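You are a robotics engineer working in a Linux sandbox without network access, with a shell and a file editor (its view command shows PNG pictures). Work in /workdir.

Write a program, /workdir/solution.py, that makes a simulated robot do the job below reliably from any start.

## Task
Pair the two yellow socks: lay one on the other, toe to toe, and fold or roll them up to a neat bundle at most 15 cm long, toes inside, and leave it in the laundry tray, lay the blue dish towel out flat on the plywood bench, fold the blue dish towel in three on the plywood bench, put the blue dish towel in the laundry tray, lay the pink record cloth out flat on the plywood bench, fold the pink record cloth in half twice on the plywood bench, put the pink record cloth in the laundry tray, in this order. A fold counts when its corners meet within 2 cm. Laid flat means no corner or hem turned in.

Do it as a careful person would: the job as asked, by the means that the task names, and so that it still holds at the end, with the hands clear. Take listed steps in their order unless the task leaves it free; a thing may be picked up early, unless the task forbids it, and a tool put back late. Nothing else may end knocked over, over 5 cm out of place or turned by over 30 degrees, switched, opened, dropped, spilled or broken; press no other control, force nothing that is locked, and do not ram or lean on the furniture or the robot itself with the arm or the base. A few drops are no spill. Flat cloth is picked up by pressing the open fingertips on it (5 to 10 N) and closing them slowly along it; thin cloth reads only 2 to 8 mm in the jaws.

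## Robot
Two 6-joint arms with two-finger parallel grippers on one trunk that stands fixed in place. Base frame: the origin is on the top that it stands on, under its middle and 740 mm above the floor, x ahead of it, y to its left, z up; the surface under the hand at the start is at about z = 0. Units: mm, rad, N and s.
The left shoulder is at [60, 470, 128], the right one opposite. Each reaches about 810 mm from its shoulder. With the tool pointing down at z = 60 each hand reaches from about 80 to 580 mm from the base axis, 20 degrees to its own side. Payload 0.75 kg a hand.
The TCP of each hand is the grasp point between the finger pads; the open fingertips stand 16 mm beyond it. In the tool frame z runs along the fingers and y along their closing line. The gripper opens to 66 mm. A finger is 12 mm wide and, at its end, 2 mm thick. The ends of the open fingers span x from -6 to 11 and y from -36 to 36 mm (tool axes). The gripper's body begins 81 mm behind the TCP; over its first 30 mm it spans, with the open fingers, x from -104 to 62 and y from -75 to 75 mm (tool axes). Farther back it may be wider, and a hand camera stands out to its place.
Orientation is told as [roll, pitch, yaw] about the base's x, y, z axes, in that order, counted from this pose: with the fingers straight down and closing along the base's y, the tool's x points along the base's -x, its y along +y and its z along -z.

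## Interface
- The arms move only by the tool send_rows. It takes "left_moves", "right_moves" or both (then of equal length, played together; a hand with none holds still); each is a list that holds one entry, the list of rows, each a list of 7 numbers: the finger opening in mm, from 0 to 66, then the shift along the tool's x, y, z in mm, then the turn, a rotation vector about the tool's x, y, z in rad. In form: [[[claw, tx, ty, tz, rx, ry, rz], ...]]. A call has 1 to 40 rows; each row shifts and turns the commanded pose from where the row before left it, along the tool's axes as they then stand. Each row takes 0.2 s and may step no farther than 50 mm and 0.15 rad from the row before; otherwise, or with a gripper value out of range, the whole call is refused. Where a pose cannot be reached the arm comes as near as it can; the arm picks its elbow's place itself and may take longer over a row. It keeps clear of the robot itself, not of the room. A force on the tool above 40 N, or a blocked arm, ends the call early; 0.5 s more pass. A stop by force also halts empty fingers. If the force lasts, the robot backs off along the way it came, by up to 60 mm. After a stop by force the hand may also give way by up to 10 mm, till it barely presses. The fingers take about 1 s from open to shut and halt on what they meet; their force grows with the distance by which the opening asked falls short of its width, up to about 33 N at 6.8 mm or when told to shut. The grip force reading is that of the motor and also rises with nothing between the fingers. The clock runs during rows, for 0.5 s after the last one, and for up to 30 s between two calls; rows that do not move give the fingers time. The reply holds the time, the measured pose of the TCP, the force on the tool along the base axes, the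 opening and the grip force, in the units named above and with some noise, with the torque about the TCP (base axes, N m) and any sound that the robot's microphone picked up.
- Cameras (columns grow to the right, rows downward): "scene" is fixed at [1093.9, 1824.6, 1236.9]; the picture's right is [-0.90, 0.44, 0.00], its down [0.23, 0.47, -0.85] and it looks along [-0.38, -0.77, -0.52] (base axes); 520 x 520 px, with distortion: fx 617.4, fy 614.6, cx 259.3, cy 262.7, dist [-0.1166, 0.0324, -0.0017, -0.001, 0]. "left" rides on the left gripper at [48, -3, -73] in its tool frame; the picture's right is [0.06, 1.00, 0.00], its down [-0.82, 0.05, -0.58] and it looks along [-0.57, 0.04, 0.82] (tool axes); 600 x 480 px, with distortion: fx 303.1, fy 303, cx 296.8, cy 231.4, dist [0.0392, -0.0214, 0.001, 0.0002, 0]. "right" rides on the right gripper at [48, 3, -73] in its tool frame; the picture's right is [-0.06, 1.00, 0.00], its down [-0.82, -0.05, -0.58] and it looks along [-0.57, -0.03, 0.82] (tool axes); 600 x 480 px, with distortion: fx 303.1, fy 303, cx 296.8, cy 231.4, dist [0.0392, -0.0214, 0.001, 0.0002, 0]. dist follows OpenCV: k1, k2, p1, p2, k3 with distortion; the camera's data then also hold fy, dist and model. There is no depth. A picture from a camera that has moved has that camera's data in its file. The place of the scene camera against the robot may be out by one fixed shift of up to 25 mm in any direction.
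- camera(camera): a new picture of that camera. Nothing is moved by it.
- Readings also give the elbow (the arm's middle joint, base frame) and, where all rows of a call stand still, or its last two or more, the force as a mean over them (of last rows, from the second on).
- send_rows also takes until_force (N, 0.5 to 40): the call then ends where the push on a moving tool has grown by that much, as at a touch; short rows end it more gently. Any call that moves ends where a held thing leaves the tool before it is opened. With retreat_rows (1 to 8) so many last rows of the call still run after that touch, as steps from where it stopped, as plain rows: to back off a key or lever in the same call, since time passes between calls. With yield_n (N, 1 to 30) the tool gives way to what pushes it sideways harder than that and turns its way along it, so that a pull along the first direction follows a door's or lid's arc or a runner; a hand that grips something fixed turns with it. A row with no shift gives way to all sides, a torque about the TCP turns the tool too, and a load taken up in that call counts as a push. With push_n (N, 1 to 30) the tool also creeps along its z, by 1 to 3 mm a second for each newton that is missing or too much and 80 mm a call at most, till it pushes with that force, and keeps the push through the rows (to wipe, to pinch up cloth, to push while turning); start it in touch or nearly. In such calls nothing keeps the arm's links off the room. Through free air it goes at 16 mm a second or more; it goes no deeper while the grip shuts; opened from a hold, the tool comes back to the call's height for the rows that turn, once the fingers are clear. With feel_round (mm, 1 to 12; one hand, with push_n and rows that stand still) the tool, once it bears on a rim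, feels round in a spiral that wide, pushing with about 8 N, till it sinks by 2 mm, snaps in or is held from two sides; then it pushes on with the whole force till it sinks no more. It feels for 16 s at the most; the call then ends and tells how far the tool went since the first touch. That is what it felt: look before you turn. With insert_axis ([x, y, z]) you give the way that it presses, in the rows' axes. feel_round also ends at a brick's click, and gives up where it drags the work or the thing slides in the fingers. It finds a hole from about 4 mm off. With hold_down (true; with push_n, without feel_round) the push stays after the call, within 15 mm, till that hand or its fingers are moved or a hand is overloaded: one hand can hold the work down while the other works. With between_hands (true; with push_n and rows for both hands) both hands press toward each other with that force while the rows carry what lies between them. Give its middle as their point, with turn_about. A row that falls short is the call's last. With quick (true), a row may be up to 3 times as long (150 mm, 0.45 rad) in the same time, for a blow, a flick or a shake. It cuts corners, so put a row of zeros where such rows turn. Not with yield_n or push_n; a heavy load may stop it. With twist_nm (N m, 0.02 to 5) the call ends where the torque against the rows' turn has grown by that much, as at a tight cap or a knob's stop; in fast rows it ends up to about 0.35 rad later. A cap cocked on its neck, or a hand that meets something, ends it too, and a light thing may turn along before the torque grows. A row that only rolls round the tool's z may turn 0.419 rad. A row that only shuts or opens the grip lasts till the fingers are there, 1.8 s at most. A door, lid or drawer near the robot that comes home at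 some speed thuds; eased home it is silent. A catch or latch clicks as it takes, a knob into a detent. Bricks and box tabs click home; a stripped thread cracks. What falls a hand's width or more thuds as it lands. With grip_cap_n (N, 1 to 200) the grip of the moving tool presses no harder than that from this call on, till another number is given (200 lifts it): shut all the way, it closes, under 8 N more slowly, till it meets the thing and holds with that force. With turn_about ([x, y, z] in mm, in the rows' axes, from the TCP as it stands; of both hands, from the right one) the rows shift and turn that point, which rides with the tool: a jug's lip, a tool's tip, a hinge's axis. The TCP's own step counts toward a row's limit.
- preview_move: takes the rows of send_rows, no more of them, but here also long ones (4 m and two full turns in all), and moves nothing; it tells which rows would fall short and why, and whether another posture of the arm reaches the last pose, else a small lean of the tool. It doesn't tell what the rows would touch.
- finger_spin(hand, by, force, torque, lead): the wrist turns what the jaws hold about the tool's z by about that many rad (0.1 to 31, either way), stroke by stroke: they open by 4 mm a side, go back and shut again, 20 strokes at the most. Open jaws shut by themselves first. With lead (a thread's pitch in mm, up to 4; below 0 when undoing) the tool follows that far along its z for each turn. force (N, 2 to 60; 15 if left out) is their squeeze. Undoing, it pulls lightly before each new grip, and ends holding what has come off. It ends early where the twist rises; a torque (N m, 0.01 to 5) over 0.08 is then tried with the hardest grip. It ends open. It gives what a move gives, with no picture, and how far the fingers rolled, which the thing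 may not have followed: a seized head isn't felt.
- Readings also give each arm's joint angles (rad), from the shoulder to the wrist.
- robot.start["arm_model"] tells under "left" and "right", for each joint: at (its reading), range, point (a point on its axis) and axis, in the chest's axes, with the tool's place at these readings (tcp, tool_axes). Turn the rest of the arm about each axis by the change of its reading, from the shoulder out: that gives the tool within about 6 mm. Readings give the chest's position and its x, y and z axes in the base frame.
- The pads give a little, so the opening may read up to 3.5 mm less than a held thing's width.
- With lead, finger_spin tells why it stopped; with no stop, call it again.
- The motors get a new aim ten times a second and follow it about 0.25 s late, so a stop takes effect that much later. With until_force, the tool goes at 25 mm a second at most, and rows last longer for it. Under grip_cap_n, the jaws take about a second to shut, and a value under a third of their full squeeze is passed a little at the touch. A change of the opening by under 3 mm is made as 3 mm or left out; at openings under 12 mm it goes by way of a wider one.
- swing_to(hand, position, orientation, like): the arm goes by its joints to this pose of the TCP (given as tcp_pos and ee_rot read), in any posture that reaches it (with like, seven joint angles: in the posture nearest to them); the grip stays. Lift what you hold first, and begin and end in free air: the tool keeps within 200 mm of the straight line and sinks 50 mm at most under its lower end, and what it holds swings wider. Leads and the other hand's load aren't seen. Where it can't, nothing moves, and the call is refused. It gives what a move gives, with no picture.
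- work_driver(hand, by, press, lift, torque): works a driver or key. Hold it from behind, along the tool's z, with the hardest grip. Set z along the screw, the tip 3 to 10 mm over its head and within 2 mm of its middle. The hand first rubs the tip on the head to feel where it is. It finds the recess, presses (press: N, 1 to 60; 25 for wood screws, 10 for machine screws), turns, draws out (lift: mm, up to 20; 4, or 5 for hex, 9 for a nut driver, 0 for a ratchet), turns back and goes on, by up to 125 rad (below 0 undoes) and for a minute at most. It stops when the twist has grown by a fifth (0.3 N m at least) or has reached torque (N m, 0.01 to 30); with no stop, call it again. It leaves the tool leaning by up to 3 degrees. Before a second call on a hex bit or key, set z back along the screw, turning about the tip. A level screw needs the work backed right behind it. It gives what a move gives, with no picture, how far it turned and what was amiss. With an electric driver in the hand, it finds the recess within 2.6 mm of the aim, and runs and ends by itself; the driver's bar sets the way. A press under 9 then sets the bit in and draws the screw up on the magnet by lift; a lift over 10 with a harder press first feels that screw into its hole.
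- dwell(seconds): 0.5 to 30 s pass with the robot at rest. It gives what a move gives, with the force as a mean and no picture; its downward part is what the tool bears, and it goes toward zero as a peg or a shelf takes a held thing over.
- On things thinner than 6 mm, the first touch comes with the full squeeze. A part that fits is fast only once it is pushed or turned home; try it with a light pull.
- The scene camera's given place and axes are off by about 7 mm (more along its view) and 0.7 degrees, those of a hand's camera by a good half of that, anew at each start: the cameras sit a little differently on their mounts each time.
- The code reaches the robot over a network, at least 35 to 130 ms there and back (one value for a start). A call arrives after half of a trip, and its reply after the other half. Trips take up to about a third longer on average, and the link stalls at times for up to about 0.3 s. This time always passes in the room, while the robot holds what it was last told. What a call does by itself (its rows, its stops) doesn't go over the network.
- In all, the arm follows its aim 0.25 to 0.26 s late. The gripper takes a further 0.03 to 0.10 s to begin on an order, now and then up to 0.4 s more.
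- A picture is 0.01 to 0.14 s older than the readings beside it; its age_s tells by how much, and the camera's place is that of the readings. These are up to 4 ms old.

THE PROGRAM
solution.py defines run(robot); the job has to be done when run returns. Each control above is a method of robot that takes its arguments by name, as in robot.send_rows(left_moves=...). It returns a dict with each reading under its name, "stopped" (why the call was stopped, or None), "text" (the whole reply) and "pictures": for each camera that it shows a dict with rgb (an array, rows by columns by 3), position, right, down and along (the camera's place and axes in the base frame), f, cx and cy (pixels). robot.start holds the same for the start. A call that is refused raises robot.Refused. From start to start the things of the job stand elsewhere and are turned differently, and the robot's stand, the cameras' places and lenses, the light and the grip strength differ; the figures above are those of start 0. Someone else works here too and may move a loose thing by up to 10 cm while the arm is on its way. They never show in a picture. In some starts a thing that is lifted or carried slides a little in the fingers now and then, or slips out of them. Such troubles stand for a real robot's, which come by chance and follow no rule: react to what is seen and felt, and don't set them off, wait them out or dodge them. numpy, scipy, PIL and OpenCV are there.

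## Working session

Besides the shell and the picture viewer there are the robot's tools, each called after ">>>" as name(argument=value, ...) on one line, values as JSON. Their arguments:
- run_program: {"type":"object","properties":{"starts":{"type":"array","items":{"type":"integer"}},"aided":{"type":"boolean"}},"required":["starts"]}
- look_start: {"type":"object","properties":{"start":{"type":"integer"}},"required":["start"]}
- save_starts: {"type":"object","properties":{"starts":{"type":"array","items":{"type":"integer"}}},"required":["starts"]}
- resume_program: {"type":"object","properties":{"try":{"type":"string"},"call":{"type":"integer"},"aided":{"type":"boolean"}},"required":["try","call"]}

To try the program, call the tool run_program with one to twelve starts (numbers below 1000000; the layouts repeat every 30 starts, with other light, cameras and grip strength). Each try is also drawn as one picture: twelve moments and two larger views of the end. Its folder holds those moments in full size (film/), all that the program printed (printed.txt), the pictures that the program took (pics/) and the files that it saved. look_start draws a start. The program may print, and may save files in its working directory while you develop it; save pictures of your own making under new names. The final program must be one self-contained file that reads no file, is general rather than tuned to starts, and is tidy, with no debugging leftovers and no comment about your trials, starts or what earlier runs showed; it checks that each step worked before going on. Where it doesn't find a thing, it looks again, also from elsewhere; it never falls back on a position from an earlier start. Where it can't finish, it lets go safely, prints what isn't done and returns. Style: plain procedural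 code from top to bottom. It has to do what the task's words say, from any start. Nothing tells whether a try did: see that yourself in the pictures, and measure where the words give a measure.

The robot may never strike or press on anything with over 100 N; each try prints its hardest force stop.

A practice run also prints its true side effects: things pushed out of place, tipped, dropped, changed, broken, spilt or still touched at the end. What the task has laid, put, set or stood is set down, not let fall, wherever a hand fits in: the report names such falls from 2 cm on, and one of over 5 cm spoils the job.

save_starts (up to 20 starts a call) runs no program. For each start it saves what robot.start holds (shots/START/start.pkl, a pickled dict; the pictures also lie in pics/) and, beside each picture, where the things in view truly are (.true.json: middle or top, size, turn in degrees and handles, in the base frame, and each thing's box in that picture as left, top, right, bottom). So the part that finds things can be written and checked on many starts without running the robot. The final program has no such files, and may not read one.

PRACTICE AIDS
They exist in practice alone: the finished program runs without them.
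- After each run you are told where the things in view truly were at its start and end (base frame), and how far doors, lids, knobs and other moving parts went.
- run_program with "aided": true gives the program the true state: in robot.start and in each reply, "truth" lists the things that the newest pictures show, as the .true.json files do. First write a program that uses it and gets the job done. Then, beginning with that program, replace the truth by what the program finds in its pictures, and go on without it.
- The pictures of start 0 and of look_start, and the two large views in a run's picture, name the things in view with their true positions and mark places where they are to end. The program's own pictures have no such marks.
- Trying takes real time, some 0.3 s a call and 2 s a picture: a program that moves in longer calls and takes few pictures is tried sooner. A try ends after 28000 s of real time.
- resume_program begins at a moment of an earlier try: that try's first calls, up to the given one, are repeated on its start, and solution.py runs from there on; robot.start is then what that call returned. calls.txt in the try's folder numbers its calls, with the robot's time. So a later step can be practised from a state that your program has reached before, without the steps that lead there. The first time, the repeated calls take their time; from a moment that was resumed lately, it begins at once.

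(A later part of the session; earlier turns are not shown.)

>>> run_program(starts=[150,151,152,154,157,159,163,165,155,162,167,168], aided=true)

```text
start 150: the program ran to its end; ended at 540 s after 394 calls; force stops 0; side effects: none; picture: runs/037_start150/film.png
truly, at the start (base frame, mm): wash tray top [488.0, 440.0, 4.0], turned 85.0 degrees; yellow sock middle [526.0, 7.0, 3.0], its own corners (two of the hem, then the upper outer ends) [[625.0, -149.0, 7.0], [449.0, -27.0, 2.0], [474.0, 195.0, 3.0], [548.0, 182.0, 6.0]], the middle of its top edge [546.0, -15.0, 3.0], 100% lying open; yellow sock middle [224.0, 130.0, 14.0], its own corners (two of the hem, then the upper outer ends) [[176.0, 158.0, 8.0], [275.0, 104.0, 1.0], [292.0, 151.0, 2.0], [279.0, 89.0, 13.0]], the middle of its top edge [192.0, 120.0, 22.0], 37% lying open; blue dish towel middle [578.0, -303.0, 24.0], its own corners [[550.0, -447.0, 1.0], [510.0, -336.0, 1.0], [518.0, -180.0, 1.0], [544.0, -315.0, 45.0]], 21% lying open; plywood bench top [310.0, 50.0, 0.0], turned 90.0 degrees; pink record cloth middle [371.0, -283.0, 16.0], its own corners [[416.0, -369.0, 1.0], [390.0, -295.0, 1.0], [405.0, -178.0, 1.0], [388.0, -298.0, 36.0]], 28% lying open; laundry tray middle [488.0, 440.0, 18.0], turned 85.0 degrees; teal mailer left inner wall middle [300.0, -428.0, -168.0], turned to 0.0 degrees (shut 90.0, open 0.0); teal mailer left front ear middle [381.0, -353.0, -168.0], turned to -0.0 degrees (shut 90.0, open 0.0); teal mailer left outer wall middle [300.0, -363.0, -168.0], turned to -0.0 degrees (shut 90.0, open 0.0); teal mailer left back ear middle [219.0, -353.0, -168.0], turned to 0.0 degrees (shut 90.0, open 0.0); teal mailer front wall middle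 [382.0, -250.0, -168.0], turned to 0.0 degrees (shut 90.0, open 0.0); teal mailer middle [300.0, -250.0, -168.0], turned 90.0 degrees
truly, at the end (base frame, mm): yellow sock middle [564.0, 509.0, 15.0], its own corners (two of the hem, then the upper outer ends) [[619.0, 450.0, 11.0], [550.0, 521.0, 18.0], [525.0, 519.0, 5.0], [563.0, 501.0, 6.0]], the middle of its top edge [600.0, 534.0, 13.0], 40% lying open; yellow sock middle [583.0, 528.0, 39.0], its own corners (two of the hem, then the upper outer ends) [[529.0, 493.0, 31.0], [615.0, 550.0, 11.0], [571.0, 565.0, 6.0], [629.0, 569.0, 8.0]], the middle of its top edge [575.0, 510.0, 34.0], 30% lying open; blue dish towel middle [583.0, -303.0, 20.0], its own corners [[550.0, -448.0, 1.0], [510.0, -336.0, 1.0], [517.0, -181.0, 1.0], [551.0, -306.0, 43.0]], 22% lying open; plywood bench top [310.0, 50.0, 0.0], turned 90.0 degrees; pink record cloth middle [325.0, 17.0, 3.0], its own corners [[453.0, 147.0, 9.0], [201.0, 139.0, 14.0], [207.0, -120.0, 1.0], [445.0, -102.0, 11.0]], 94% lying open; teal mailer right front ear middle [381.0, -147.0, -168.0], turned to -0.0 degrees (shut 90.0, open 0.0); teal mailer right outer wall middle [300.0, -137.0, -168.0], turned to -0.0 degrees (shut 90.0, open 0.0); teal mailer front wall middle [382.0, -250.0, -168.0], turned to 0.0 degrees (shut 90.0, open 0.0); teal mailer middle [300.0, -250.0, -168.0], turned 90.0 degrees; teal mailer right back ear middle [219.0, -147.0, -168.0], turned to 0.0 degrees (shut 90.0, open 0.0); laundry tray middle [489.0, 439.0, 18.0], turned 85.0 degrees; teal mailer back wall middle [218.0, -250.0, -168.0], turned to -0.0 degrees (shut 90.0, open 0.0); teal mailer left front ear middle [381.0, -353.0, -168.0], turned to -0.0 degrees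 (shut 90.0, open 0.0); teal mailer right lid wing middle [137.0, -156.0, -168.0], turned to 0.0 degrees (shut 90.0, open 0.0); teal mailer left outer wall middle [300.0, -363.0, -168.0], turned to -0.0 degrees (shut 90.0, open 0.0); teal mailer lid middle [138.0, -250.0, -168.0], turned to -0.0 degrees (shut 90.0, open 0.0)
truly, parts that move: teal mailer left inner wall turns from 90 (shut) to 0 (open) degrees: 0 at the start, 0 to 0 on the way, 0 at the end; teal mailer left front ear turns from 90 (shut) to 0 (open) degrees: -0 at the start, -0 to -0 on the way, -0 at the end; teal mailer left outer wall turns from 90 (shut) to 0 (open) degrees: -0 at the start, -0 to -0 on the way, -0 at the end; teal mailer left back ear turns from 90 (shut) to 0 (open) degrees: 0 at the start, 0 to 0 on the way, 0 at the end; teal mailer front wall turns from 90 (shut) to 0 (open) degrees: 0 at the start, 0 to 0 on the way, 0 at the end; teal mailer right front ear turns from 90 (shut) to 0 (open) degrees: -0 at the start, -0 to -0 on the way, -0 at the end; teal mailer right outer wall turns from 90 (shut) to 0 (open) degrees: -0 at the start, -0 to -0 on the way, -0 at the end; teal mailer back wall turns from 90 (shut) to 0 (open) degrees: -0 at the start, -0 to -0 on the way, -0 at the end
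crashed, see log

start 151: the program ran to its end; ended at 541 s after 407 calls; force stops 0; side effects: wash cloth is still touched; picture: runs/037_start151/film.png
truly, at the start (base frame, mm): wash tray top [484.0, 447.0, 4.0], turned 89.0 degrees; yellow sock middle [315.0, 64.0, 3.0], its own corners (two of the hem, then the upper outer ends) [[381.0, -108.0, 6.0], [232.0, 45.0, 2.0], [302.0, 258.0, 2.0], [372.0, 230.0, 6.0]], the middle of its top edge [330.0, 37.0, 2.0], 100% lying open; yellow sock middle [182.0, 188.0, 14.0], its own corners (two of the hem, then the upper outer ends) [[134.0, 213.0, 8.0], [235.0, 166.0, 1.0], [249.0, 213.0, 2.0], [240.0, 151.0, 13.0]], the middle of its top edge [151.0, 176.0, 22.0], 38% lying open; blue dish towel middle [578.0, -303.0, 24.0], its own corners [[550.0, -447.0, 1.0], [510.0, -336.0, 1.0], [518.0, -180.0, 1.0], [544.0, -315.0, 45.0]], 21% lying open; plywood bench top [310.0, 50.0, 0.0], turned 90.0 degrees; pink record cloth middle [273.0, -266.0, 16.0], its own corners [[313.0, -353.0, 1.0], [290.0, -291.0, 1.0], [306.0, -155.0, 1.0], [298.0, -281.0, 20.0]], 26% lying open; laundry tray middle [484.0, 447.0, 18.0], turned 89.0 degrees
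truly, at the end (base frame, mm): wash tray top [487.0, 443.0, 4.0], turned 89.0 degrees; yellow sock middle [569.0, 531.0, 18.0], its own corners (two of the hem, then the upper outer ends) [[614.0, 529.0, 9.0], [554.0, 520.0, 24.0], [493.0, 539.0, 6.0], [549.0, 538.0, 5.0]], the middle of its top edge [597.0, 560.0, 17.0], 33% lying open; yellow sock middle [579.0, 518.0, 36.0], its own corners (two of the hem, then the upper outer ends) [[542.0, 487.0, 10.0], [617.0, 555.0, 20.0], [570.0, 572.0, 10.0], [632.0, 564.0, 23.0]], the middle of its top edge [574.0, 495.0, 24.0], 33% lying open; blue dish towel middle [583.0, -303.0, 21.0], its own corners [[550.0, -448.0, 1.0], [510.0, -336.0, 1.0], [516.0, -183.0, 1.0], [553.0, -305.0, 42.0]], 22% lying open; plywood bench top [310.0, 50.0, 0.0], turned 90.0 degrees; pink record cloth middle [324.0, 23.0, 2.0], its own corners [[442.0, -107.0, 19.0], [456.0, 139.0, 1.0], [198.0, 159.0, 1.0], [198.0, -91.0, 1.0]], 96% lying open; laundry tray middle [487.0, 443.0, 18.0], turned 89.0 degrees
truly, parts that move: teal mailer left inner wall turns from 90 (shut) to 0 (open) degrees: 0 at the start, 0 to 0 on the way, 0 at the end; teal mailer left wall top turns from 90 (shut) to 0 (open) degrees: 0 at the start, 0 to 0 on the way, 0 at the end; teal mailer left front ear turns from 90 (shut) to 0 (open) degrees: -0 at the start, -0 to -0 on the way, -0 at the end; teal mailer left outer wall turns from 90 (shut) to 0 (open) degrees: -0 at the start, -0 to -0 on the way, -0 at the end
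crashed, see log

start 152: the program ran to its end; ended at 541 s after 410 calls; force stops 0; side effects: none; picture: runs/037_start152/film.png
truly, at the start (base frame, mm): wash tray top [403.0, 449.0, 4.0], turned 88.0 degrees; yellow sock middle [574.0, 43.0, 3.0], its own corners (two of the hem, then the upper outer ends) [[477.0, -115.0, 6.0], [652.0, 10.0, 2.0], [621.0, 232.0, 3.0], [547.0, 217.0, 6.0]], the middle of its top edge [555.0, 20.0, 2.0], 100% lying open; yellow sock middle [216.0, 204.0, 14.0], its own corners (two of the hem, then the upper outer ends) [[177.0, 242.0, 8.0], [259.0, 167.0, 1.0], [287.0, 208.0, 2.0], [260.0, 151.0, 13.0]], the middle of its top edge [182.0, 202.0, 22.0], 38% lying open; blue dish towel middle [578.0, -303.0, 24.0], its own corners [[550.0, -447.0, 1.0], [510.0, -336.0, 1.0], [518.0, -180.0, 1.0], [544.0, -315.0, 45.0]], 21% lying open; plywood bench top [310.0, 50.0, 0.0], turned 90.0 degrees; pink record cloth middle [297.0, -268.0, 14.0], its own corners [[346.0, -355.0, 1.0], [317.0, -284.0, 1.0], [329.0, -150.0, 1.0], [301.0, -263.0, 36.0]], 27% lying open; laundry tray middle [403.0, 449.0, 18.0], turned 88.0 degrees; teal mailer left inner wall middle [300.0, -428.0, -168.0], turned to 0.0 degrees (shut 90.0, open 0.0)
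truly, at the end (base frame, mm): wash tray top [406.0, 445.0, 4.0], turned 88.0 degrees; yellow sock middle [464.0, 520.0, 17.0], its own corners (two of the hem, then the upper outer ends) [[407.0, 463.0, 9.0], [529.0, 552.0, 5.0], [484.0, 549.0, 6.0], [451.0, 566.0, 6.0]], the middle of its top edge [474.0, 504.0, 41.0], 36% lying open; yellow sock middle [505.0, 539.0, 38.0], its own corners (two of the hem, then the upper outer ends) [[451.0, 558.0, 41.0], [545.0, 561.0, 12.0], [518.0, 569.0, 7.0], [570.0, 555.0, 10.0]], the middle of its top edge [480.0, 517.0, 47.0], 31% lying open; blue dish towel middle [582.0, -304.0, 20.0], its own corners [[550.0, -448.0, 1.0], [510.0, -336.0, 1.0], [516.0, -182.0, 1.0], [551.0, -308.0, 45.0]], 22% lying open; plywood bench top [310.0, 50.0, 0.0], turned 90.0 degrees; pink record cloth middle [486.0, 399.0, 11.0], its own corners [[411.0, 444.0, 13.0], [422.0, 453.0, 9.0], [431.0, 455.0, 12.0], [415.0, 448.0, 12.0]], 24% lying open; laundry tray middle [406.0, 445.0, 18.0], turned 88.0 degrees; teal mailer left inner wall middle [300.0, -428.0, -168.0], turned to 0.0 degrees (shut 90.0, open 0.0)
truly, parts that move: teal mailer left inner wall turns from 90 (shut) to 0 (open) degrees: 0 at the start, 0 to 0 on the way, 0 at the end; teal mailer left wall top turns from 90 (shut) to 0 (open) degrees: 0 at the start, 0 to 0 on the way, 0 at the end; teal mailer left outer wall turns from 90 (shut) to 0 (open) degrees: -0 at the start, -0 to -0 on the way, -0 at the end; teal mailer left front ear turns from 90 (shut) to 0 (open) degrees: -0 at the start, -0 to -0 on the way, -0 at the end
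crashed, see log

start 154: the program ran to its end; ended at 542 s after 415 calls; force stops 0; side effects: wash dish is still touched; picture: runs/037_start154/film.png
truly, at the start (base frame, mm): wash tray top [386.0, 456.0, 4.0], turned 91.0 degrees; yellow sock middle [575.0, 12.0, 3.0], its own corners (two of the hem, then the upper outer ends) [[501.0, -158.0, 6.0], [657.0, -9.0, 2.0], [594.0, 206.0, 2.0], [523.0, 180.0, 6.0]], the middle of its top edge [559.0, -14.0, 3.0], 100% lying open; yellow sock middle [182.0, 181.0, 14.0], its own corners (two of the hem, then the upper outer ends) [[131.0, 202.0, 7.0], [237.0, 165.0, 1.0], [246.0, 214.0, 2.0], [244.0, 151.0, 13.0]], the middle of its top edge [153.0, 166.0, 22.0], 39% lying open; blue dish towel middle [578.0, -303.0, 24.0], its own corners [[550.0, -447.0, 1.0], [510.0, -336.0, 1.0], [518.0, -180.0, 1.0], [544.0, -315.0, 45.0]], 21% lying open; plywood bench top [310.0, 50.0, 0.0], turned 90.0 degrees; pink record cloth middle [335.0, -289.0, 14.0], its own corners [[418.0, -360.0, 1.0], [374.0, -311.0, 1.0], [328.0, -147.0, 1.0], [316.0, -234.0, 29.0]], 32% lying open; laundry tray middle [386.0, 456.0, 18.0], turned 91.0 degrees; teal mailer left inner wall middle [300.0, -428.0, -168.0], turned to 0.0 degrees (shut 90.0, open 0.0)
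truly, at the end (base frame, mm): wash tray top [391.0, 451.0, 4.0], turned 91.0 degrees; yellow sock middle [450.0, 530.0, 19.0], its own corners (two of the hem, then the upper outer ends) [[476.0, 511.0, 5.0], [505.0, 562.0, 5.0], [444.0, 558.0, 5.0], [440.0, 503.0, 5.0]], the middle of its top edge [472.0, 515.0, 41.0], 34% lying open; yellow sock middle [484.0, 549.0, 38.0], its own corners (two of the hem, then the upper outer ends) [[465.0, 522.0, 53.0], [509.0, 572.0, 9.0], [464.0, 566.0, 11.0], [517.0, 585.0, 5.0]], the middle of its top edge [480.0, 528.0, 47.0], 31% lying open; blue dish towel middle [269.0, -84.0, 7.0], its own corners [[219.0, -319.0, 3.0], [392.0, -235.0, 37.0], [272.0, 146.0, 25.0], [262.0, 77.0, 1.0]], 64% lying open; plywood bench top [310.0, 50.0, 0.0], turned 90.0 degrees; pink record cloth middle [478.0, 411.0, 13.0], its own corners [[431.0, 474.0, 22.0], [421.0, 436.0, 17.0], [412.0, 465.0, 6.0], [430.0, 452.0, 5.0]], 24% lying open; teal mailer left inner wall middle [300.0, -428.0, -168.0], turned to 0.0 degrees (shut 90.0, open 0.0); laundry tray middle [391.0, 451.0, 18.0], turned 91.0 degrees; stick parts board middle [300.0, -340.0, -308.0], turned 90.0 degrees
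truly, parts that move: teal mailer left inner wall turns from 90 (shut) to 0 (open) degrees: 0 at the start, 0 to 0 on the way, 0 at the end; teal mailer left wall top turns from 90 (shut) to 0 (open) degrees: 0 at the start, 0 to 0 on the way, 0 at the end; teal mailer left outer wall turns from 90 (shut) to 0 (open) degrees: -0 at the start, -0 to -0 on the way, -0 at the end; teal mailer left front ear turns from 90 (shut) to 0 (open) degrees: -0 at the start, -0 to -0 on the way, -0 at the end
crashed, see log

start 157: the program ran to its end; ended at 540 s after 403 calls; force stops 0; side effects: wash cloth is still touched; picture: runs/037_start157/film.png
truly, at the start (base frame, mm): wash tray top [501.0, 439.0, 4.0], turned 95.0 degrees; yellow sock middle [525.0, 51.0, 3.0], its own corners (two of the hem, then the upper outer ends) [[610.0, 216.0, 6.0], [445.0, 77.0, 2.0], [493.0, -142.0, 3.0], [566.0, -121.0, 6.0]], the middle of its top edge [543.0, 75.0, 2.0], 100% lying open; yellow sock middle [211.0, 156.0, 14.0], its own corners (two of the hem, then the upper outer ends) [[163.0, 184.0, 7.0], [262.0, 130.0, 1.0], [279.0, 177.0, 2.0], [266.0, 115.0, 13.0]], the middle of its top edge [179.0, 146.0, 22.0], 38% lying open; blue dish towel middle [578.0, -303.0, 24.0], its own corners [[550.0, -447.0, 1.0], [510.0, -336.0, 1.0], [518.0, -180.0, 1.0], [544.0, -315.0, 45.0]], 21% lying open; plywood bench top [310.0, 50.0, 0.0], turned 90.0 degrees; pink record cloth middle [358.0, -278.0, 14.0], its own corners [[409.0, -364.0, 1.0], [386.0, -307.0, 1.0], [420.0, -170.0, 1.0], [344.0, -284.0, 41.0]], 31% lying open; laundry tray middle [501.0, 439.0, 18.0], turned 95.0 degrees
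truly, at the end (base frame, mm): wash tray top [501.0, 439.0, 4.0], turned 95.0 degrees; yellow sock middle [586.0, 525.0, 19.0], its own corners (two of the hem, then the upper outer ends) [[587.0, 521.0, 5.0], [545.0, 489.0, 17.0], [575.0, 474.0, 6.0], [637.0, 467.0, 10.0]], the middle of its top edge [609.0, 532.0, 35.0], 33% lying open; yellow sock middle [570.0, 533.0, 42.0], its own corners (two of the hem, then the upper outer ends) [[512.0, 511.0, 12.0], [618.0, 550.0, 31.0], [586.0, 564.0, 28.0], [625.0, 572.0, 34.0]], the middle of its top edge [566.0, 514.0, 42.0], 33% lying open; blue dish towel middle [582.0, -303.0, 21.0], its own corners [[550.0, -448.0, 1.0], [510.0, -336.0, 1.0], [517.0, -181.0, 1.0], [552.0, -309.0, 44.0]], 22% lying open; plywood bench top [310.0, 50.0, 0.0], turned 90.0 degrees; pink record cloth middle [377.0, -399.0, 24.0], its own corners [[324.0, -313.0, 12.0], [333.0, -321.0, 15.0], [318.0, -401.0, 96.0], [322.0, -377.0, 80.0]], 29% lying open; laundry tray middle [501.0, 439.0, 18.0], turned 95.0 degrees
truly, parts that move: teal mailer left inner wall turns from 90 (shut) to 0 (open) degrees: 0 at the start, 0 to 0 on the way, 0 at the end; teal mailer left wall top turns from 90 (shut) to 0 (open) degrees: 0 at the start, 0 to 0 on the way, 0 at the end; teal mailer left front ear turns from 90 (shut) to 0 (open) degrees: -0 at the start, -0 to -0 on the way, -0 at the end; teal mailer left outer wall turns from 90 (shut) to 0 (open) degrees: -0 at the start, -0 to -0 on the way, -0 at the end
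crashed, see log

start 159: the program ran to its end; ended at 541 s after 399 calls; force stops 2, the hardest at 40 N; side effects: wash cloth is still touched; picture: runs/037_start159/film.png
truly, at the start (base frame, mm): wash tray top [444.0, 451.0, 4.0], turned 97.0 degrees; yellow sock middle [315.0, 41.0, 3.0], its own corners (two of the hem, then the upper outer ends) [[404.0, -123.0, 6.0], [235.0, 13.0, 2.0], [280.0, 232.0, 2.0], [352.0, 213.0, 6.0]], the middle of its top edge [333.0, 17.0, 2.0], 100% lying open; yellow sock middle [211.0, 234.0, 14.0], its own corners (two of the hem, then the upper outer ends) [[171.0, 272.0, 8.0], [255.0, 197.0, 1.0], [283.0, 239.0, 2.0], [257.0, 182.0, 13.0]], the middle of its top edge [178.0, 231.0, 22.0], 38% lying open; blue dish towel middle [578.0, -303.0, 24.0], its own corners [[550.0, -447.0, 1.0], [510.0, -336.0, 1.0], [518.0, -179.0, 1.0], [544.0, -315.0, 45.0]], 21% lying open; plywood bench top [310.0, 50.0, 0.0], turned 90.0 degrees; pink record cloth middle [341.0, -262.0, 16.0], its own corners [[390.0, -341.0, 1.0], [353.0, -278.0, 1.0], [363.0, -149.0, 1.0], [358.0, -271.0, 32.0]], 26% lying open; laundry tray middle [444.0, 451.0, 18.0], turned 97.0 degrees
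truly, at the end (base frame, mm): wash tray top [446.0, 450.0, 4.0], turned 97.0 degrees; yellow sock middle [522.0, 551.0, 18.0], its own corners (two of the hem, then the upper outer ends) [[581.0, 530.0, 10.0], [508.0, 535.0, 29.0], [468.0, 525.0, 6.0], [520.0, 568.0, 5.0]], the middle of its top edge [549.0, 564.0, 26.0], 32% lying open; yellow sock middle [527.0, 554.0, 50.0], its own corners (two of the hem, then the upper outer ends) [[465.0, 566.0, 34.0], [576.0, 576.0, 38.0], [560.0, 578.0, 33.0], [596.0, 576.0, 43.0]], the middle of its top edge [513.0, 535.0, 44.0], 32% lying open; blue dish towel middle [578.0, -303.0, 24.0], its own corners [[550.0, -447.0, 1.0], [510.0, -336.0, 1.0], [518.0, -179.0, 1.0], [544.0, -315.0, 45.0]], 21% lying open; plywood bench top [310.0, 50.0, 0.0], turned 90.0 degrees; pink record cloth middle [275.0, 22.0, 184.0], its own corners [[264.0, -1.0, 93.0], [268.0, 131.0, 295.0], [277.0, -91.0, 292.0], [291.0, -69.0, 69.0]], 11% lying open
truly, parts that move: teal mailer left inner wall turns from 90 (shut) to 0 (open) degrees: 0 at the start, 0 to 0 on the way, 0 at the end; teal mailer left wall top turns from 90 (shut) to 0 (open) degrees: 0 at the start, 0 to 0 on the way, 0 at the end; teal mailer left front ear turns from 90 (shut) to 0 (open) degrees: -0 at the start, -0 to -0 on the way, -0 at the end; teal mailer left outer wall turns from 90 (shut) to 0 (open) degrees: -0 at the start, -0 to -0 on the way, -0 at the end
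crashed, see log

start 163: the program ran to its end; ended at 542 s after 383 calls; force stops 0; side effects: none; picture: runs/037_start163/film.png
truly, at the start (base frame, mm): wash tray top [415.0, 445.0, 4.0], turned 80.0 degrees; yellow sock middle [365.0, 35.0, 3.0], its own corners (two of the hem, then the upper outer ends) [[277.0, 198.0, 6.0], [445.0, 62.0, 2.0], [399.0, -157.0, 3.0], [327.0, -137.0, 7.0]], the middle of its top edge [347.0, 59.0, 2.0], 100% lying open; yellow sock middle [205.0, 112.0, 13.0], its own corners (two of the hem, then the upper outer ends) [[155.0, 134.0, 7.0], [259.0, 93.0, 1.0], [270.0, 142.0, 2.0], [266.0, 78.0, 12.0]], the middle of its top edge [175.0, 99.0, 22.0], 38% lying open; blue dish towel middle [578.0, -303.0, 24.0], its own corners [[550.0, -447.0, 1.0], [510.0, -336.0, 1.0], [518.0, -180.0, 1.0], [544.0, -315.0, 45.0]], 21% lying open; plywood bench top [310.0, 50.0, 0.0], turned 90.0 degrees; pink record cloth middle [357.0, -270.0, 18.0], its own corners [[412.0, -351.0, 1.0], [387.0, -287.0, 1.0], [376.0, -149.0, 7.0], [377.0, -267.0, 34.0]], 27% lying open; laundry tray middle [415.0, 445.0, 18.0], turned 80.0 degrees
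truly, at the end (base frame, mm): yellow sock middle [519.0, 506.0, 16.0], its own corners (two of the hem, then the upper outer ends) [[466.0, 492.0, 7.0], [533.0, 546.0, 5.0], [557.0, 505.0, 6.0], [517.0, 483.0, 8.0]], the middle of its top edge [502.0, 506.0, 17.0], 41% lying open; yellow sock middle [520.0, 508.0, 43.0], its own corners (two of the hem, then the upper outer ends) [[493.0, 506.0, 29.0], [552.0, 533.0, 11.0], [500.0, 544.0, 30.0], [563.0, 547.0, 20.0]], the middle of its top edge [520.0, 490.0, 25.0], 27% lying open; blue dish towel middle [578.0, -303.0, 24.0], its own corners [[550.0, -447.0, 1.0], [510.0, -336.0, 1.0], [518.0, -180.0, 1.0], [544.0, -315.0, 45.0]], 21% lying open; plywood bench top [310.0, 50.0, 0.0], turned 90.0 degrees; pink record cloth middle [295.0, 5.0, 5.0], its own corners [[208.0, 143.0, 16.0], [205.0, -103.0, 16.0], [416.0, -129.0, 6.0], [396.0, 113.0, 22.0]], 78% lying open; laundry tray middle [416.0, 443.0, 18.0], turned 80.0 degrees
truly, parts that move: teal mailer left inner wall turns from 90 (shut) to 0 (open) degrees: 0 at the start, 0 to 0 on the way, 0 at the end; teal mailer left wall top turns from 90 (shut) to 0 (open) degrees: 0 at the start, 0 to 0 on the way, 0 at the end; teal mailer left outer wall turns from 90 (shut) to 0 (open) degrees: -0 at the start, -0 to -0 on the way, -0 at the end; teal mailer left front ear turns from 90 (shut) to 0 (open) degrees: -0 at the start, -0 to -0 on the way, -0 at the end
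crashed, see log

start 165: the program ran to its end; ended at 541 s after 408 calls; force stops 0; side effects: none; picture: runs/037_start165/film.png
truly, at the start (base frame, mm): wash tray top [471.0, 409.0, 4.0], turned 96.0 degrees; yellow sock middle [315.0, 27.0, 3.0], its own corners (two of the hem, then the upper outer ends) [[408.0, 188.0, 6.0], [236.0, 57.0, 1.0], [275.0, -164.0, 3.0], [348.0, -146.0, 6.0]], the middle of its top edge [334.0, 51.0, 2.0], 100% lying open; yellow sock middle [226.0, 124.0, 14.0], its own corners (two of the hem, then the upper outer ends) [[171.0, 129.0, 8.0], [283.0, 123.0, 2.0], [278.0, 172.0, 2.0], [293.0, 111.0, 15.0]], the middle of its top edge [201.0, 101.0, 22.0], 39% lying open; blue dish towel middle [576.0, -294.0, 26.0], its own corners [[541.0, -440.0, 1.0], [509.0, -328.0, 1.0], [514.0, -169.0, 1.0], [659.0, -271.0, 35.0]], 21% lying open; plywood bench top [310.0, 50.0, 0.0], turned 90.0 degrees; pink record cloth middle [379.0, -312.0, 16.0], its own corners [[421.0, -404.0, 1.0], [397.0, -329.0, 1.0], [453.0, -212.0, 1.0], [387.0, -332.0, 23.0]], 29% lying open; laundry tray middle [471.0, 409.0, 18.0], turned 96.0 degrees
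truly, at the end (base frame, mm): wash tray top [471.0, 409.0, 4.0], turned 96.0 degrees; yellow sock middle [558.0, 502.0, 16.0], its own corners (two of the hem, then the upper outer ends) [[550.0, 516.0, 5.0], [528.0, 511.0, 5.0], [566.0, 458.0, 5.0], [595.0, 505.0, 9.0]], the middle of its top edge [573.0, 532.0, 5.0], 39% lying open; yellow sock middle [565.0, 526.0, 36.0], its own corners (two of the hem, then the upper outer ends) [[548.0, 484.0, 40.0], [575.0, 517.0, 13.0], [536.0, 538.0, 24.0], [573.0, 542.0, 7.0]], the middle of its top edge [561.0, 507.0, 51.0], 31% lying open; blue dish towel middle [582.0, -295.0, 22.0], its own corners [[541.0, -440.0, 1.0], [509.0, -328.0, 1.0], [509.0, -171.0, 1.0], [678.0, -272.0, 2.0]], 22% lying open; plywood bench top [310.0, 50.0, 0.0], turned 90.0 degrees; pink record cloth middle [375.0, -377.0, 4.0], its own corners [[314.0, -317.0, 1.0], [314.0, -321.0, 27.0], [316.0, -318.0, 21.0], [338.0, -333.0, 2.0]], 26% lying open; laundry tray middle [471.0, 409.0, 18.0], turned 96.0 degrees
truly, parts that move: teal mailer left inner wall turns from 90 (shut) to 0 (open) degrees: 0 at the start, 0 to 0 on the way, 0 at the end; teal mailer left wall top turns from 90 (shut) to 0 (open) degrees: 0 at the start, 0 to 0 on the way, 0 at the end; teal mailer left outer wall turns from 90 (shut) to 0 (open) degrees: -0 at the start, -0 to -0 on the way, -0 at the end; teal mailer left front ear turns from 90 (shut) to 0 (open) degrees: -0 at the start, -0 to -0 on the way, -0 at the end
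crashed, see log

start 155: the program ran to its end; ended at 541 s after 391 calls; force stops 0; side effects: wash cloth is still touched; picture: runs/037_start155/film.png
truly, at the start (base frame, mm): wash tray top [443.0, 432.0, 4.0], turned 87.0 degrees; yellow sock middle [524.0, 21.0, 3.0], its own corners (two of the hem, then the upper outer ends) [[427.0, 178.0, 6.0], [602.0, 54.0, 2.0], [572.0, -168.0, 3.0], [498.0, -154.0, 6.0]], the middle of its top edge [505.0, 44.0, 2.0], 100% lying open; yellow sock middle [117.0, 182.0, 14.0], its own corners (two of the hem, then the upper outer ends) [[78.0, 221.0, 8.0], [160.0, 144.0, 1.0], [188.0, 186.0, 2.0], [160.0, 129.0, 13.0]], the middle of its top edge [83.0, 180.0, 22.0], 37% lying open; blue dish towel middle [528.0, -303.0, 24.0], its own corners [[500.0, -447.0, 1.0], [460.0, -336.0, 1.0], [468.0, -180.0, 1.0], [494.0, -315.0, 45.0]], 21% lying open; plywood bench top [260.0, 50.0, 0.0], turned 90.0 degrees; pink record cloth middle [261.0, -319.0, 17.0], its own corners [[316.0, -392.0, 1.0], [273.0, -332.0, 1.0], [293.0, -203.0, 1.0], [304.0, -331.0, 21.0]], 26% lying open; laundry tray middle [443.0, 432.0, 18.0], turned 87.0 degrees
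truly, at the end (base frame, mm): wash tray top [444.0, 436.0, 4.0], turned 86.0 degrees; yellow sock middle [529.0, 511.0, 16.0], its own corners (two of the hem, then the upper outer ends) [[500.0, 482.0, 6.0], [556.0, 538.0, 13.0], [568.0, 506.0, 6.0], [524.0, 489.0, 6.0]], the middle of its top edge [501.0, 496.0, 16.0], 37% lying open; yellow sock middle [537.0, 520.0, 41.0], its own corners (two of the hem, then the upper outer ends) [[480.0, 502.0, 25.0], [580.0, 531.0, 21.0], [526.0, 549.0, 6.0], [586.0, 556.0, 9.0]], the middle of its top edge [531.0, 506.0, 32.0], 31% lying open; blue dish towel middle [359.0, 415.0, 9.0], its own corners [[416.0, 283.0, 35.0], [433.0, 530.0, 7.0], [314.0, 571.0, 5.0], [280.0, 306.0, 15.0]], 33% lying open; plywood bench top [260.0, 50.0, 0.0], turned 90.0 degrees; pink record cloth middle [313.0, 12.0, 2.0], its own corners [[190.0, -127.0, 1.0], [177.0, 128.0, 1.0], [434.0, 147.0, 1.0], [443.0, -109.0, 13.0]], 98% lying open; laundry tray middle [444.0, 436.0, 18.0], turned 86.0 degrees
crashed, see log

start 162: the program ran to its end; ended at 540 s after 416 calls; force stops 0; side effects: wash cloth is still touched; picture: runs/037_start162/film.png
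truly, at the start (base frame, mm): wash tray top [472.0, 428.0, 4.0], turned 81.0 degrees; yellow sock middle [315.0, 44.0, 3.0], its own corners (two of the hem, then the upper outer ends) [[406.0, -118.0, 6.0], [236.0, 15.0, 2.0], [277.0, 235.0, 3.0], [350.0, 217.0, 6.0]], the middle of its top edge [334.0, 20.0, 2.0], 100% lying open; yellow sock middle [190.0, 164.0, 14.0], its own corners (two of the hem, then the upper outer ends) [[139.0, 182.0, 8.0], [245.0, 149.0, 1.0], [253.0, 198.0, 2.0], [253.0, 135.0, 13.0]], the middle of its top edge [161.0, 148.0, 22.0], 38% lying open; blue dish towel middle [588.0, -308.0, 20.0], its own corners [[504.0, -436.0, 1.0], [505.0, -330.0, 1.0], [524.0, -198.0, 1.0], [713.0, -245.0, 1.0]], 26% lying open; plywood bench top [310.0, 50.0, 0.0], turned 90.0 degrees; pink record cloth middle [372.0, -327.0, 19.0], its own corners [[425.0, -409.0, 1.0], [389.0, -344.0, 1.0], [380.0, -205.0, 1.0], [395.0, -341.0, 47.0]], 25% lying open; laundry tray middle [472.0, 428.0, 18.0], turned 81.0 degrees; teal mailer right outer wall middle [300.0, -137.0, -168.0], turned to -0.0 degrees (shut 90.0, open 0.0); teal mailer right lid wing middle [137.0, -156.0, -168.0], turned to 0.0 degrees (shut 90.0, open 0.0)
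truly, at the end (base frame, mm): yellow sock middle [564.0, 497.0, 16.0], its own corners (two of the hem, then the upper outer ends) [[599.0, 490.0, 7.0], [561.0, 482.0, 20.0], [479.0, 478.0, 11.0], [524.0, 520.0, 10.0]], the middle of its top edge [596.0, 516.0, 18.0], 36% lying open; yellow sock middle [565.0, 502.0, 48.0], its own corners (two of the hem, then the upper outer ends) [[548.0, 463.0, 37.0], [591.0, 507.0, 24.0], [551.0, 517.0, 23.0], [602.0, 527.0, 15.0]], the middle of its top edge [563.0, 489.0, 66.0], 32% lying open; blue dish towel middle [397.0, 436.0, 8.0], its own corners [[301.0, 318.0, 8.0], [370.0, 582.0, 13.0], [479.0, 560.0, 5.0], [434.0, 290.0, 13.0]], 34% lying open; plywood bench top [310.0, 50.0, 0.0], turned 90.0 degrees; pink record cloth middle [364.0, -69.0, 11.0], its own corners [[451.0, -210.0, 1.0], [303.0, -128.0, 1.0], [299.0, 73.0, 1.0], [284.0, -21.0, 1.0]], 38% lying open; teal mailer front wall middle [382.0, -250.0, -168.0], turned to 0.0 degrees (shut 90.0, open 0.0); teal mailer right outer wall middle [300.0, -137.0, -168.0], turned to -0.0 degrees (shut 90.0, open 0.0); teal mailer middle [300.0, -250.0, -168.0], turned 90.0 degrees; teal mailer left front ear middle [381.0, -353.0, -168.0], turned to -0.0 degrees (shut 90.0, open 0.0); teal mailer left outer wall middle [300.0, -363.0, -168.0], turned to -0.0 degrees (shut 90.0, open 0.0); teal mailer back wall middle [218.0, -250.0, -168.0], turned to -0.0 degrees (shut 90.0, open 0.0); teal mailer left wall top middle [300.0, -396.0, -168.0], turned to 0.0 degrees (shut 90.0, open 0.0); teal mailer left back ear middle [220.0, -353.0, -168.0], turned to 0.0 degrees (shut 90.0, open 0.0); teal mailer left inner wall middle [300.0, -428.0, -168.0], turned to 0.0 degrees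 (shut 90.0, open 0.0); small white button middle [365.0, -275.0, -297.0], turned 90.0 degrees; laundry tray middle [475.0, 434.0, 18.0], turned 80.0 degrees
truly, parts that move: teal mailer right outer wall turns from 90 (shut) to 0 (open) degrees: -0 at the start, -0 to -0 on the way, -0 at the end; teal mailer right lid wing turns from 90 (shut) to 0 (open) degrees: 0 at the start, 0 to 0 on the way, 0 at the end; teal mailer left inner wall turns from 90 (shut) to 0 (open) degrees: 0 at the start, 0 to 0 on the way, 0 at the end; teal mailer left wall top turns from 90 (shut) to 0 (open) degrees: 0 at the start, 0 to 0 on the way, 0 at the end; teal mailer left front ear turns from 90 (shut) to 0 (open) degrees: -0 at the start, -0 to -0 on the way, -0 at the end; teal mailer left outer wall turns from 90 (shut) to 0 (open) degrees: -0 at the start, -0 to -0 on the way, -0 at the end; teal mailer front wall turns from 90 (shut) to 0 (open) degrees: 0 at the start, 0 to 0 on the way, 0 at the end; teal mailer back wall turns from 90 (shut) to 0 (open) degrees: -0 at the start, -0 to -0 on the way, -0 at the end
crashed, see log

start 167: the program ran to its end; ended at 541 s after 379 calls; force stops 0; side effects: none; picture: runs/037_start167/film.png
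truly, at the start (base frame, mm): wash tray top [468.0, 443.0, 4.0], turned 93.0 degrees; yellow sock middle [525.0, 30.0, 3.0], its own corners (two of the hem, then the upper outer ends) [[600.0, -140.0, 6.0], [443.0, 9.0, 2.0], [504.0, 224.0, 3.0], [575.0, 199.0, 6.0]], the middle of its top edge [541.0, 5.0, 2.0], 100% lying open; yellow sock middle [197.0, 210.0, 14.0], its own corners (two of the hem, then the upper outer ends) [[157.0, 248.0, 8.0], [240.0, 173.0, 1.0], [268.0, 215.0, 2.0], [241.0, 157.0, 13.0]], the middle of its top edge [163.0, 208.0, 22.0], 38% lying open; blue dish towel middle [582.0, -310.0, 22.0], its own corners [[515.0, -436.0, 5.0], [494.0, -341.0, 1.0], [530.0, -189.0, 1.0], [620.0, -286.0, 58.0]], 22% lying open; plywood bench top [310.0, 50.0, 0.0], turned 90.0 degrees; pink record cloth middle [364.0, -304.0, 16.0], its own corners [[441.0, -351.0, 2.0], [386.0, -320.0, 1.0], [351.0, -151.0, 1.0], [409.0, -333.0, 28.0]], 32% lying open; laundry tray middle [468.0, 443.0, 18.0], turned 93.0 degrees; teal mailer left inner wall middle [300.0, -428.0, -168.0], turned to 0.0 degrees (shut 90.0, open 0.0)
truly, at the end (base frame, mm): wash tray top [470.0, 450.0, 4.0], turned 93.0 degrees; yellow sock middle [543.0, 545.0, 16.0], its own corners (two of the hem, then the upper outer ends) [[602.0, 532.0, 5.0], [525.0, 545.0, 33.0], [495.0, 548.0, 6.0], [543.0, 522.0, 6.0]], the middle of its top edge [586.0, 572.0, 12.0], 33% lying open; yellow sock middle [552.0, 549.0, 43.0], its own corners (two of the hem, then the upper outer ends) [[492.0, 531.0, 38.0], [596.0, 575.0, 22.0], [569.0, 582.0, 20.0], [616.0, 574.0, 26.0]], the middle of its top edge [540.0, 533.0, 40.0], 32% lying open; blue dish towel middle [381.0, 414.0, 9.0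], its own corners [[455.0, 544.0, 6.0], [448.0, 293.0, 38.0], [306.0, 290.0, 18.0], [323.0, 556.0, 5.0]], 34% lying open; plywood bench top [310.0, 50.0, 0.0], turned 90.0 degrees; pink record cloth middle [376.0, -108.0, 7.0], its own corners [[251.0, -27.0, 2.0], [331.0, -21.0, 1.0], [388.0, -259.0, 1.0], [352.0, -115.0, 2.0]], 42% lying open; laundry tray middle [470.0, 450.0, 18.0], turned 93.0 degrees; teal mailer left inner wall middle [300.0, -428.0, -168.0], turned to 0.0 degrees (shut 90.0, open 0.0); small green button middle [365.0, -340.0, -297.0], turned 90.0 degrees; stick parts board middle [300.0, -340.0, -308.0], turned 90.0 degrees
truly, parts that move: teal mailer left inner wall turns from 90 (shut) to 0 (open) degrees: 0 at the start, 0 to 0 on the way, 0 at the end
crashed, see log

start 168: the program ran to its end; ended at 542 s after 377 calls; force stops 0; side effects: none; picture: runs/037_start168/film.png
truly, at the start (base frame, mm): wash tray top [495.0, 410.0, 4.0], turned 98.0 degrees; yellow sock middle [526.0, 14.0, 3.0], its own corners (two of the hem, then the upper outer ends) [[631.0, -139.0, 6.0], [450.0, -22.0, 2.0], [470.0, 201.0, 3.0], [545.0, 189.0, 6.0]], the middle of its top edge [547.0, -8.0, 2.0], 100% lying open; yellow sock middle [197.0, 160.0, 14.0], its own corners (two of the hem, then the upper outer ends) [[147.0, 185.0, 7.0], [249.0, 138.0, 1.0], [263.0, 186.0, 2.0], [255.0, 123.0, 13.0]], the middle of its top edge [165.0, 148.0, 22.0], 38% lying open; blue dish towel middle [578.0, -303.0, 24.0], its own corners [[550.0, -447.0, 1.0], [510.0, -336.0, 1.0], [518.0, -180.0, 1.0], [544.0, -315.0, 45.0]], 21% lying open; plywood bench top [310.0, 50.0, 0.0], turned 90.0 degrees; pink record cloth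 middle [284.0, -282.0, 13.0], its own corners [[351.0, -362.0, 2.0], [325.0, -302.0, 1.0], [331.0, -169.0, 1.0], [152.0, -254.0, 1.0]], 41% lying open; laundry tray middle [495.0, 410.0, 18.0], turned 98.0 degrees
truly, at the end (base frame, mm): wash tray top [494.0, 415.0, 4.0], turned 97.0 degrees; yellow sock middle [550.0, 503.0, 18.0], its own corners (two of the hem, then the upper outer ends) [[607.0, 480.0, 5.0], [539.0, 495.0, 20.0], [497.0, 493.0, 8.0], [536.0, 534.0, 8.0]], the middle of its top edge [575.0, 536.0, 12.0], 32% lying open; yellow sock middle [563.0, 514.0, 40.0], its own corners (two of the hem, then the upper outer ends) [[494.0, 474.0, 30.0], [597.0, 533.0, 10.0], [554.0, 543.0, 5.0], [605.0, 554.0, 5.0]], the middle of its top edge [562.0, 500.0, 35.0], 35% lying open; blue dish towel middle [288.0, -18.0, 10.0], its own corners [[268.0, -191.0, 1.0], [151.0, -94.0, 23.0], [166.0, 127.0, 14.0], [399.0, 142.0, 1.0]], 58% lying open; plywood bench top [310.0, 50.0, 0.0], turned 90.0 degrees; pink record cloth middle [313.0, -454.0, 19.0], its own corners [[302.0, -441.0, 1.0], [342.0, -480.0, 0.0], [285.0, -361.0, 1.0], [236.0, -456.0, 1.0]], 21% lying open; laundry tray middle [494.0, 415.0, 18.0], turned 97.0 degrees
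crashed, see log
```

```bash
cd /workdir/dev; ls; wc -l a_arm.py b_cam.py d_see.py c_hand.py e_cloth.py f_sock.py g_run.py; ls ../runs | tail -15
```

```text
a_arm.py
b_cam.py
b_cam2.py
ba.py
ba1.pkl
ba10.pkl
ba3.pkl
ba5.pkl
ba7.pkl
ba9.pkl
base0.py
base1.py
build.py
c_hand.py
cal2.py
crop.py
d_see.py
dry.py
e_cloth.py
ed.py
f1.py
f_sock.py
fl.py
g_run.py
lays.py
mont.py
mos.py
off.py
old1
old2
old3
old4
old5
old6
old7
old8
old_c_hand.py
old_x4_solution.py
ov.py
ov2.py
pk.py
qv.py
r.sh
r1.py
r2.py
r3.py
ref.json
ref1.pkl
ref10.pkl
ref3.pkl
ref5.pkl
ref7.pkl
ref9.pkl
res.sh
seq.py
t1.py
t10.py
t11.py
t12.py
t13.py
t14.py
t15.py
t16.py
t17.py
t18.py
t19.py
t2.py
t20.py
t21.py
t22.py
t23.py
t24.py
t25.py
t3.py
t4.py
t5.py
t6.py
t7.py
t8.py
t9.py
tips.py
views.py
x1.py
x10.py
x11.py
x12.py
x13.py
x14.py
x15.py
x2.py
x3.py
x4.py
x5.py
x6.py
x7.py
x8.py
x9.py
x_common.py
z_dev.py
  265 a_arm.py
  139 b_cam.py
  224 d_see.py
  519 c_hand.py
  339 e_cloth.py
  237 f_sock.py
   23 g_run.py
 1746 total
034_start126
035_start126
036_start126
037_start150
037_start151
037_start152
037_start154
037_start155
037_start157
037_start159
037_start162
037_start163
037_start165
037_start167
037_start168
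```

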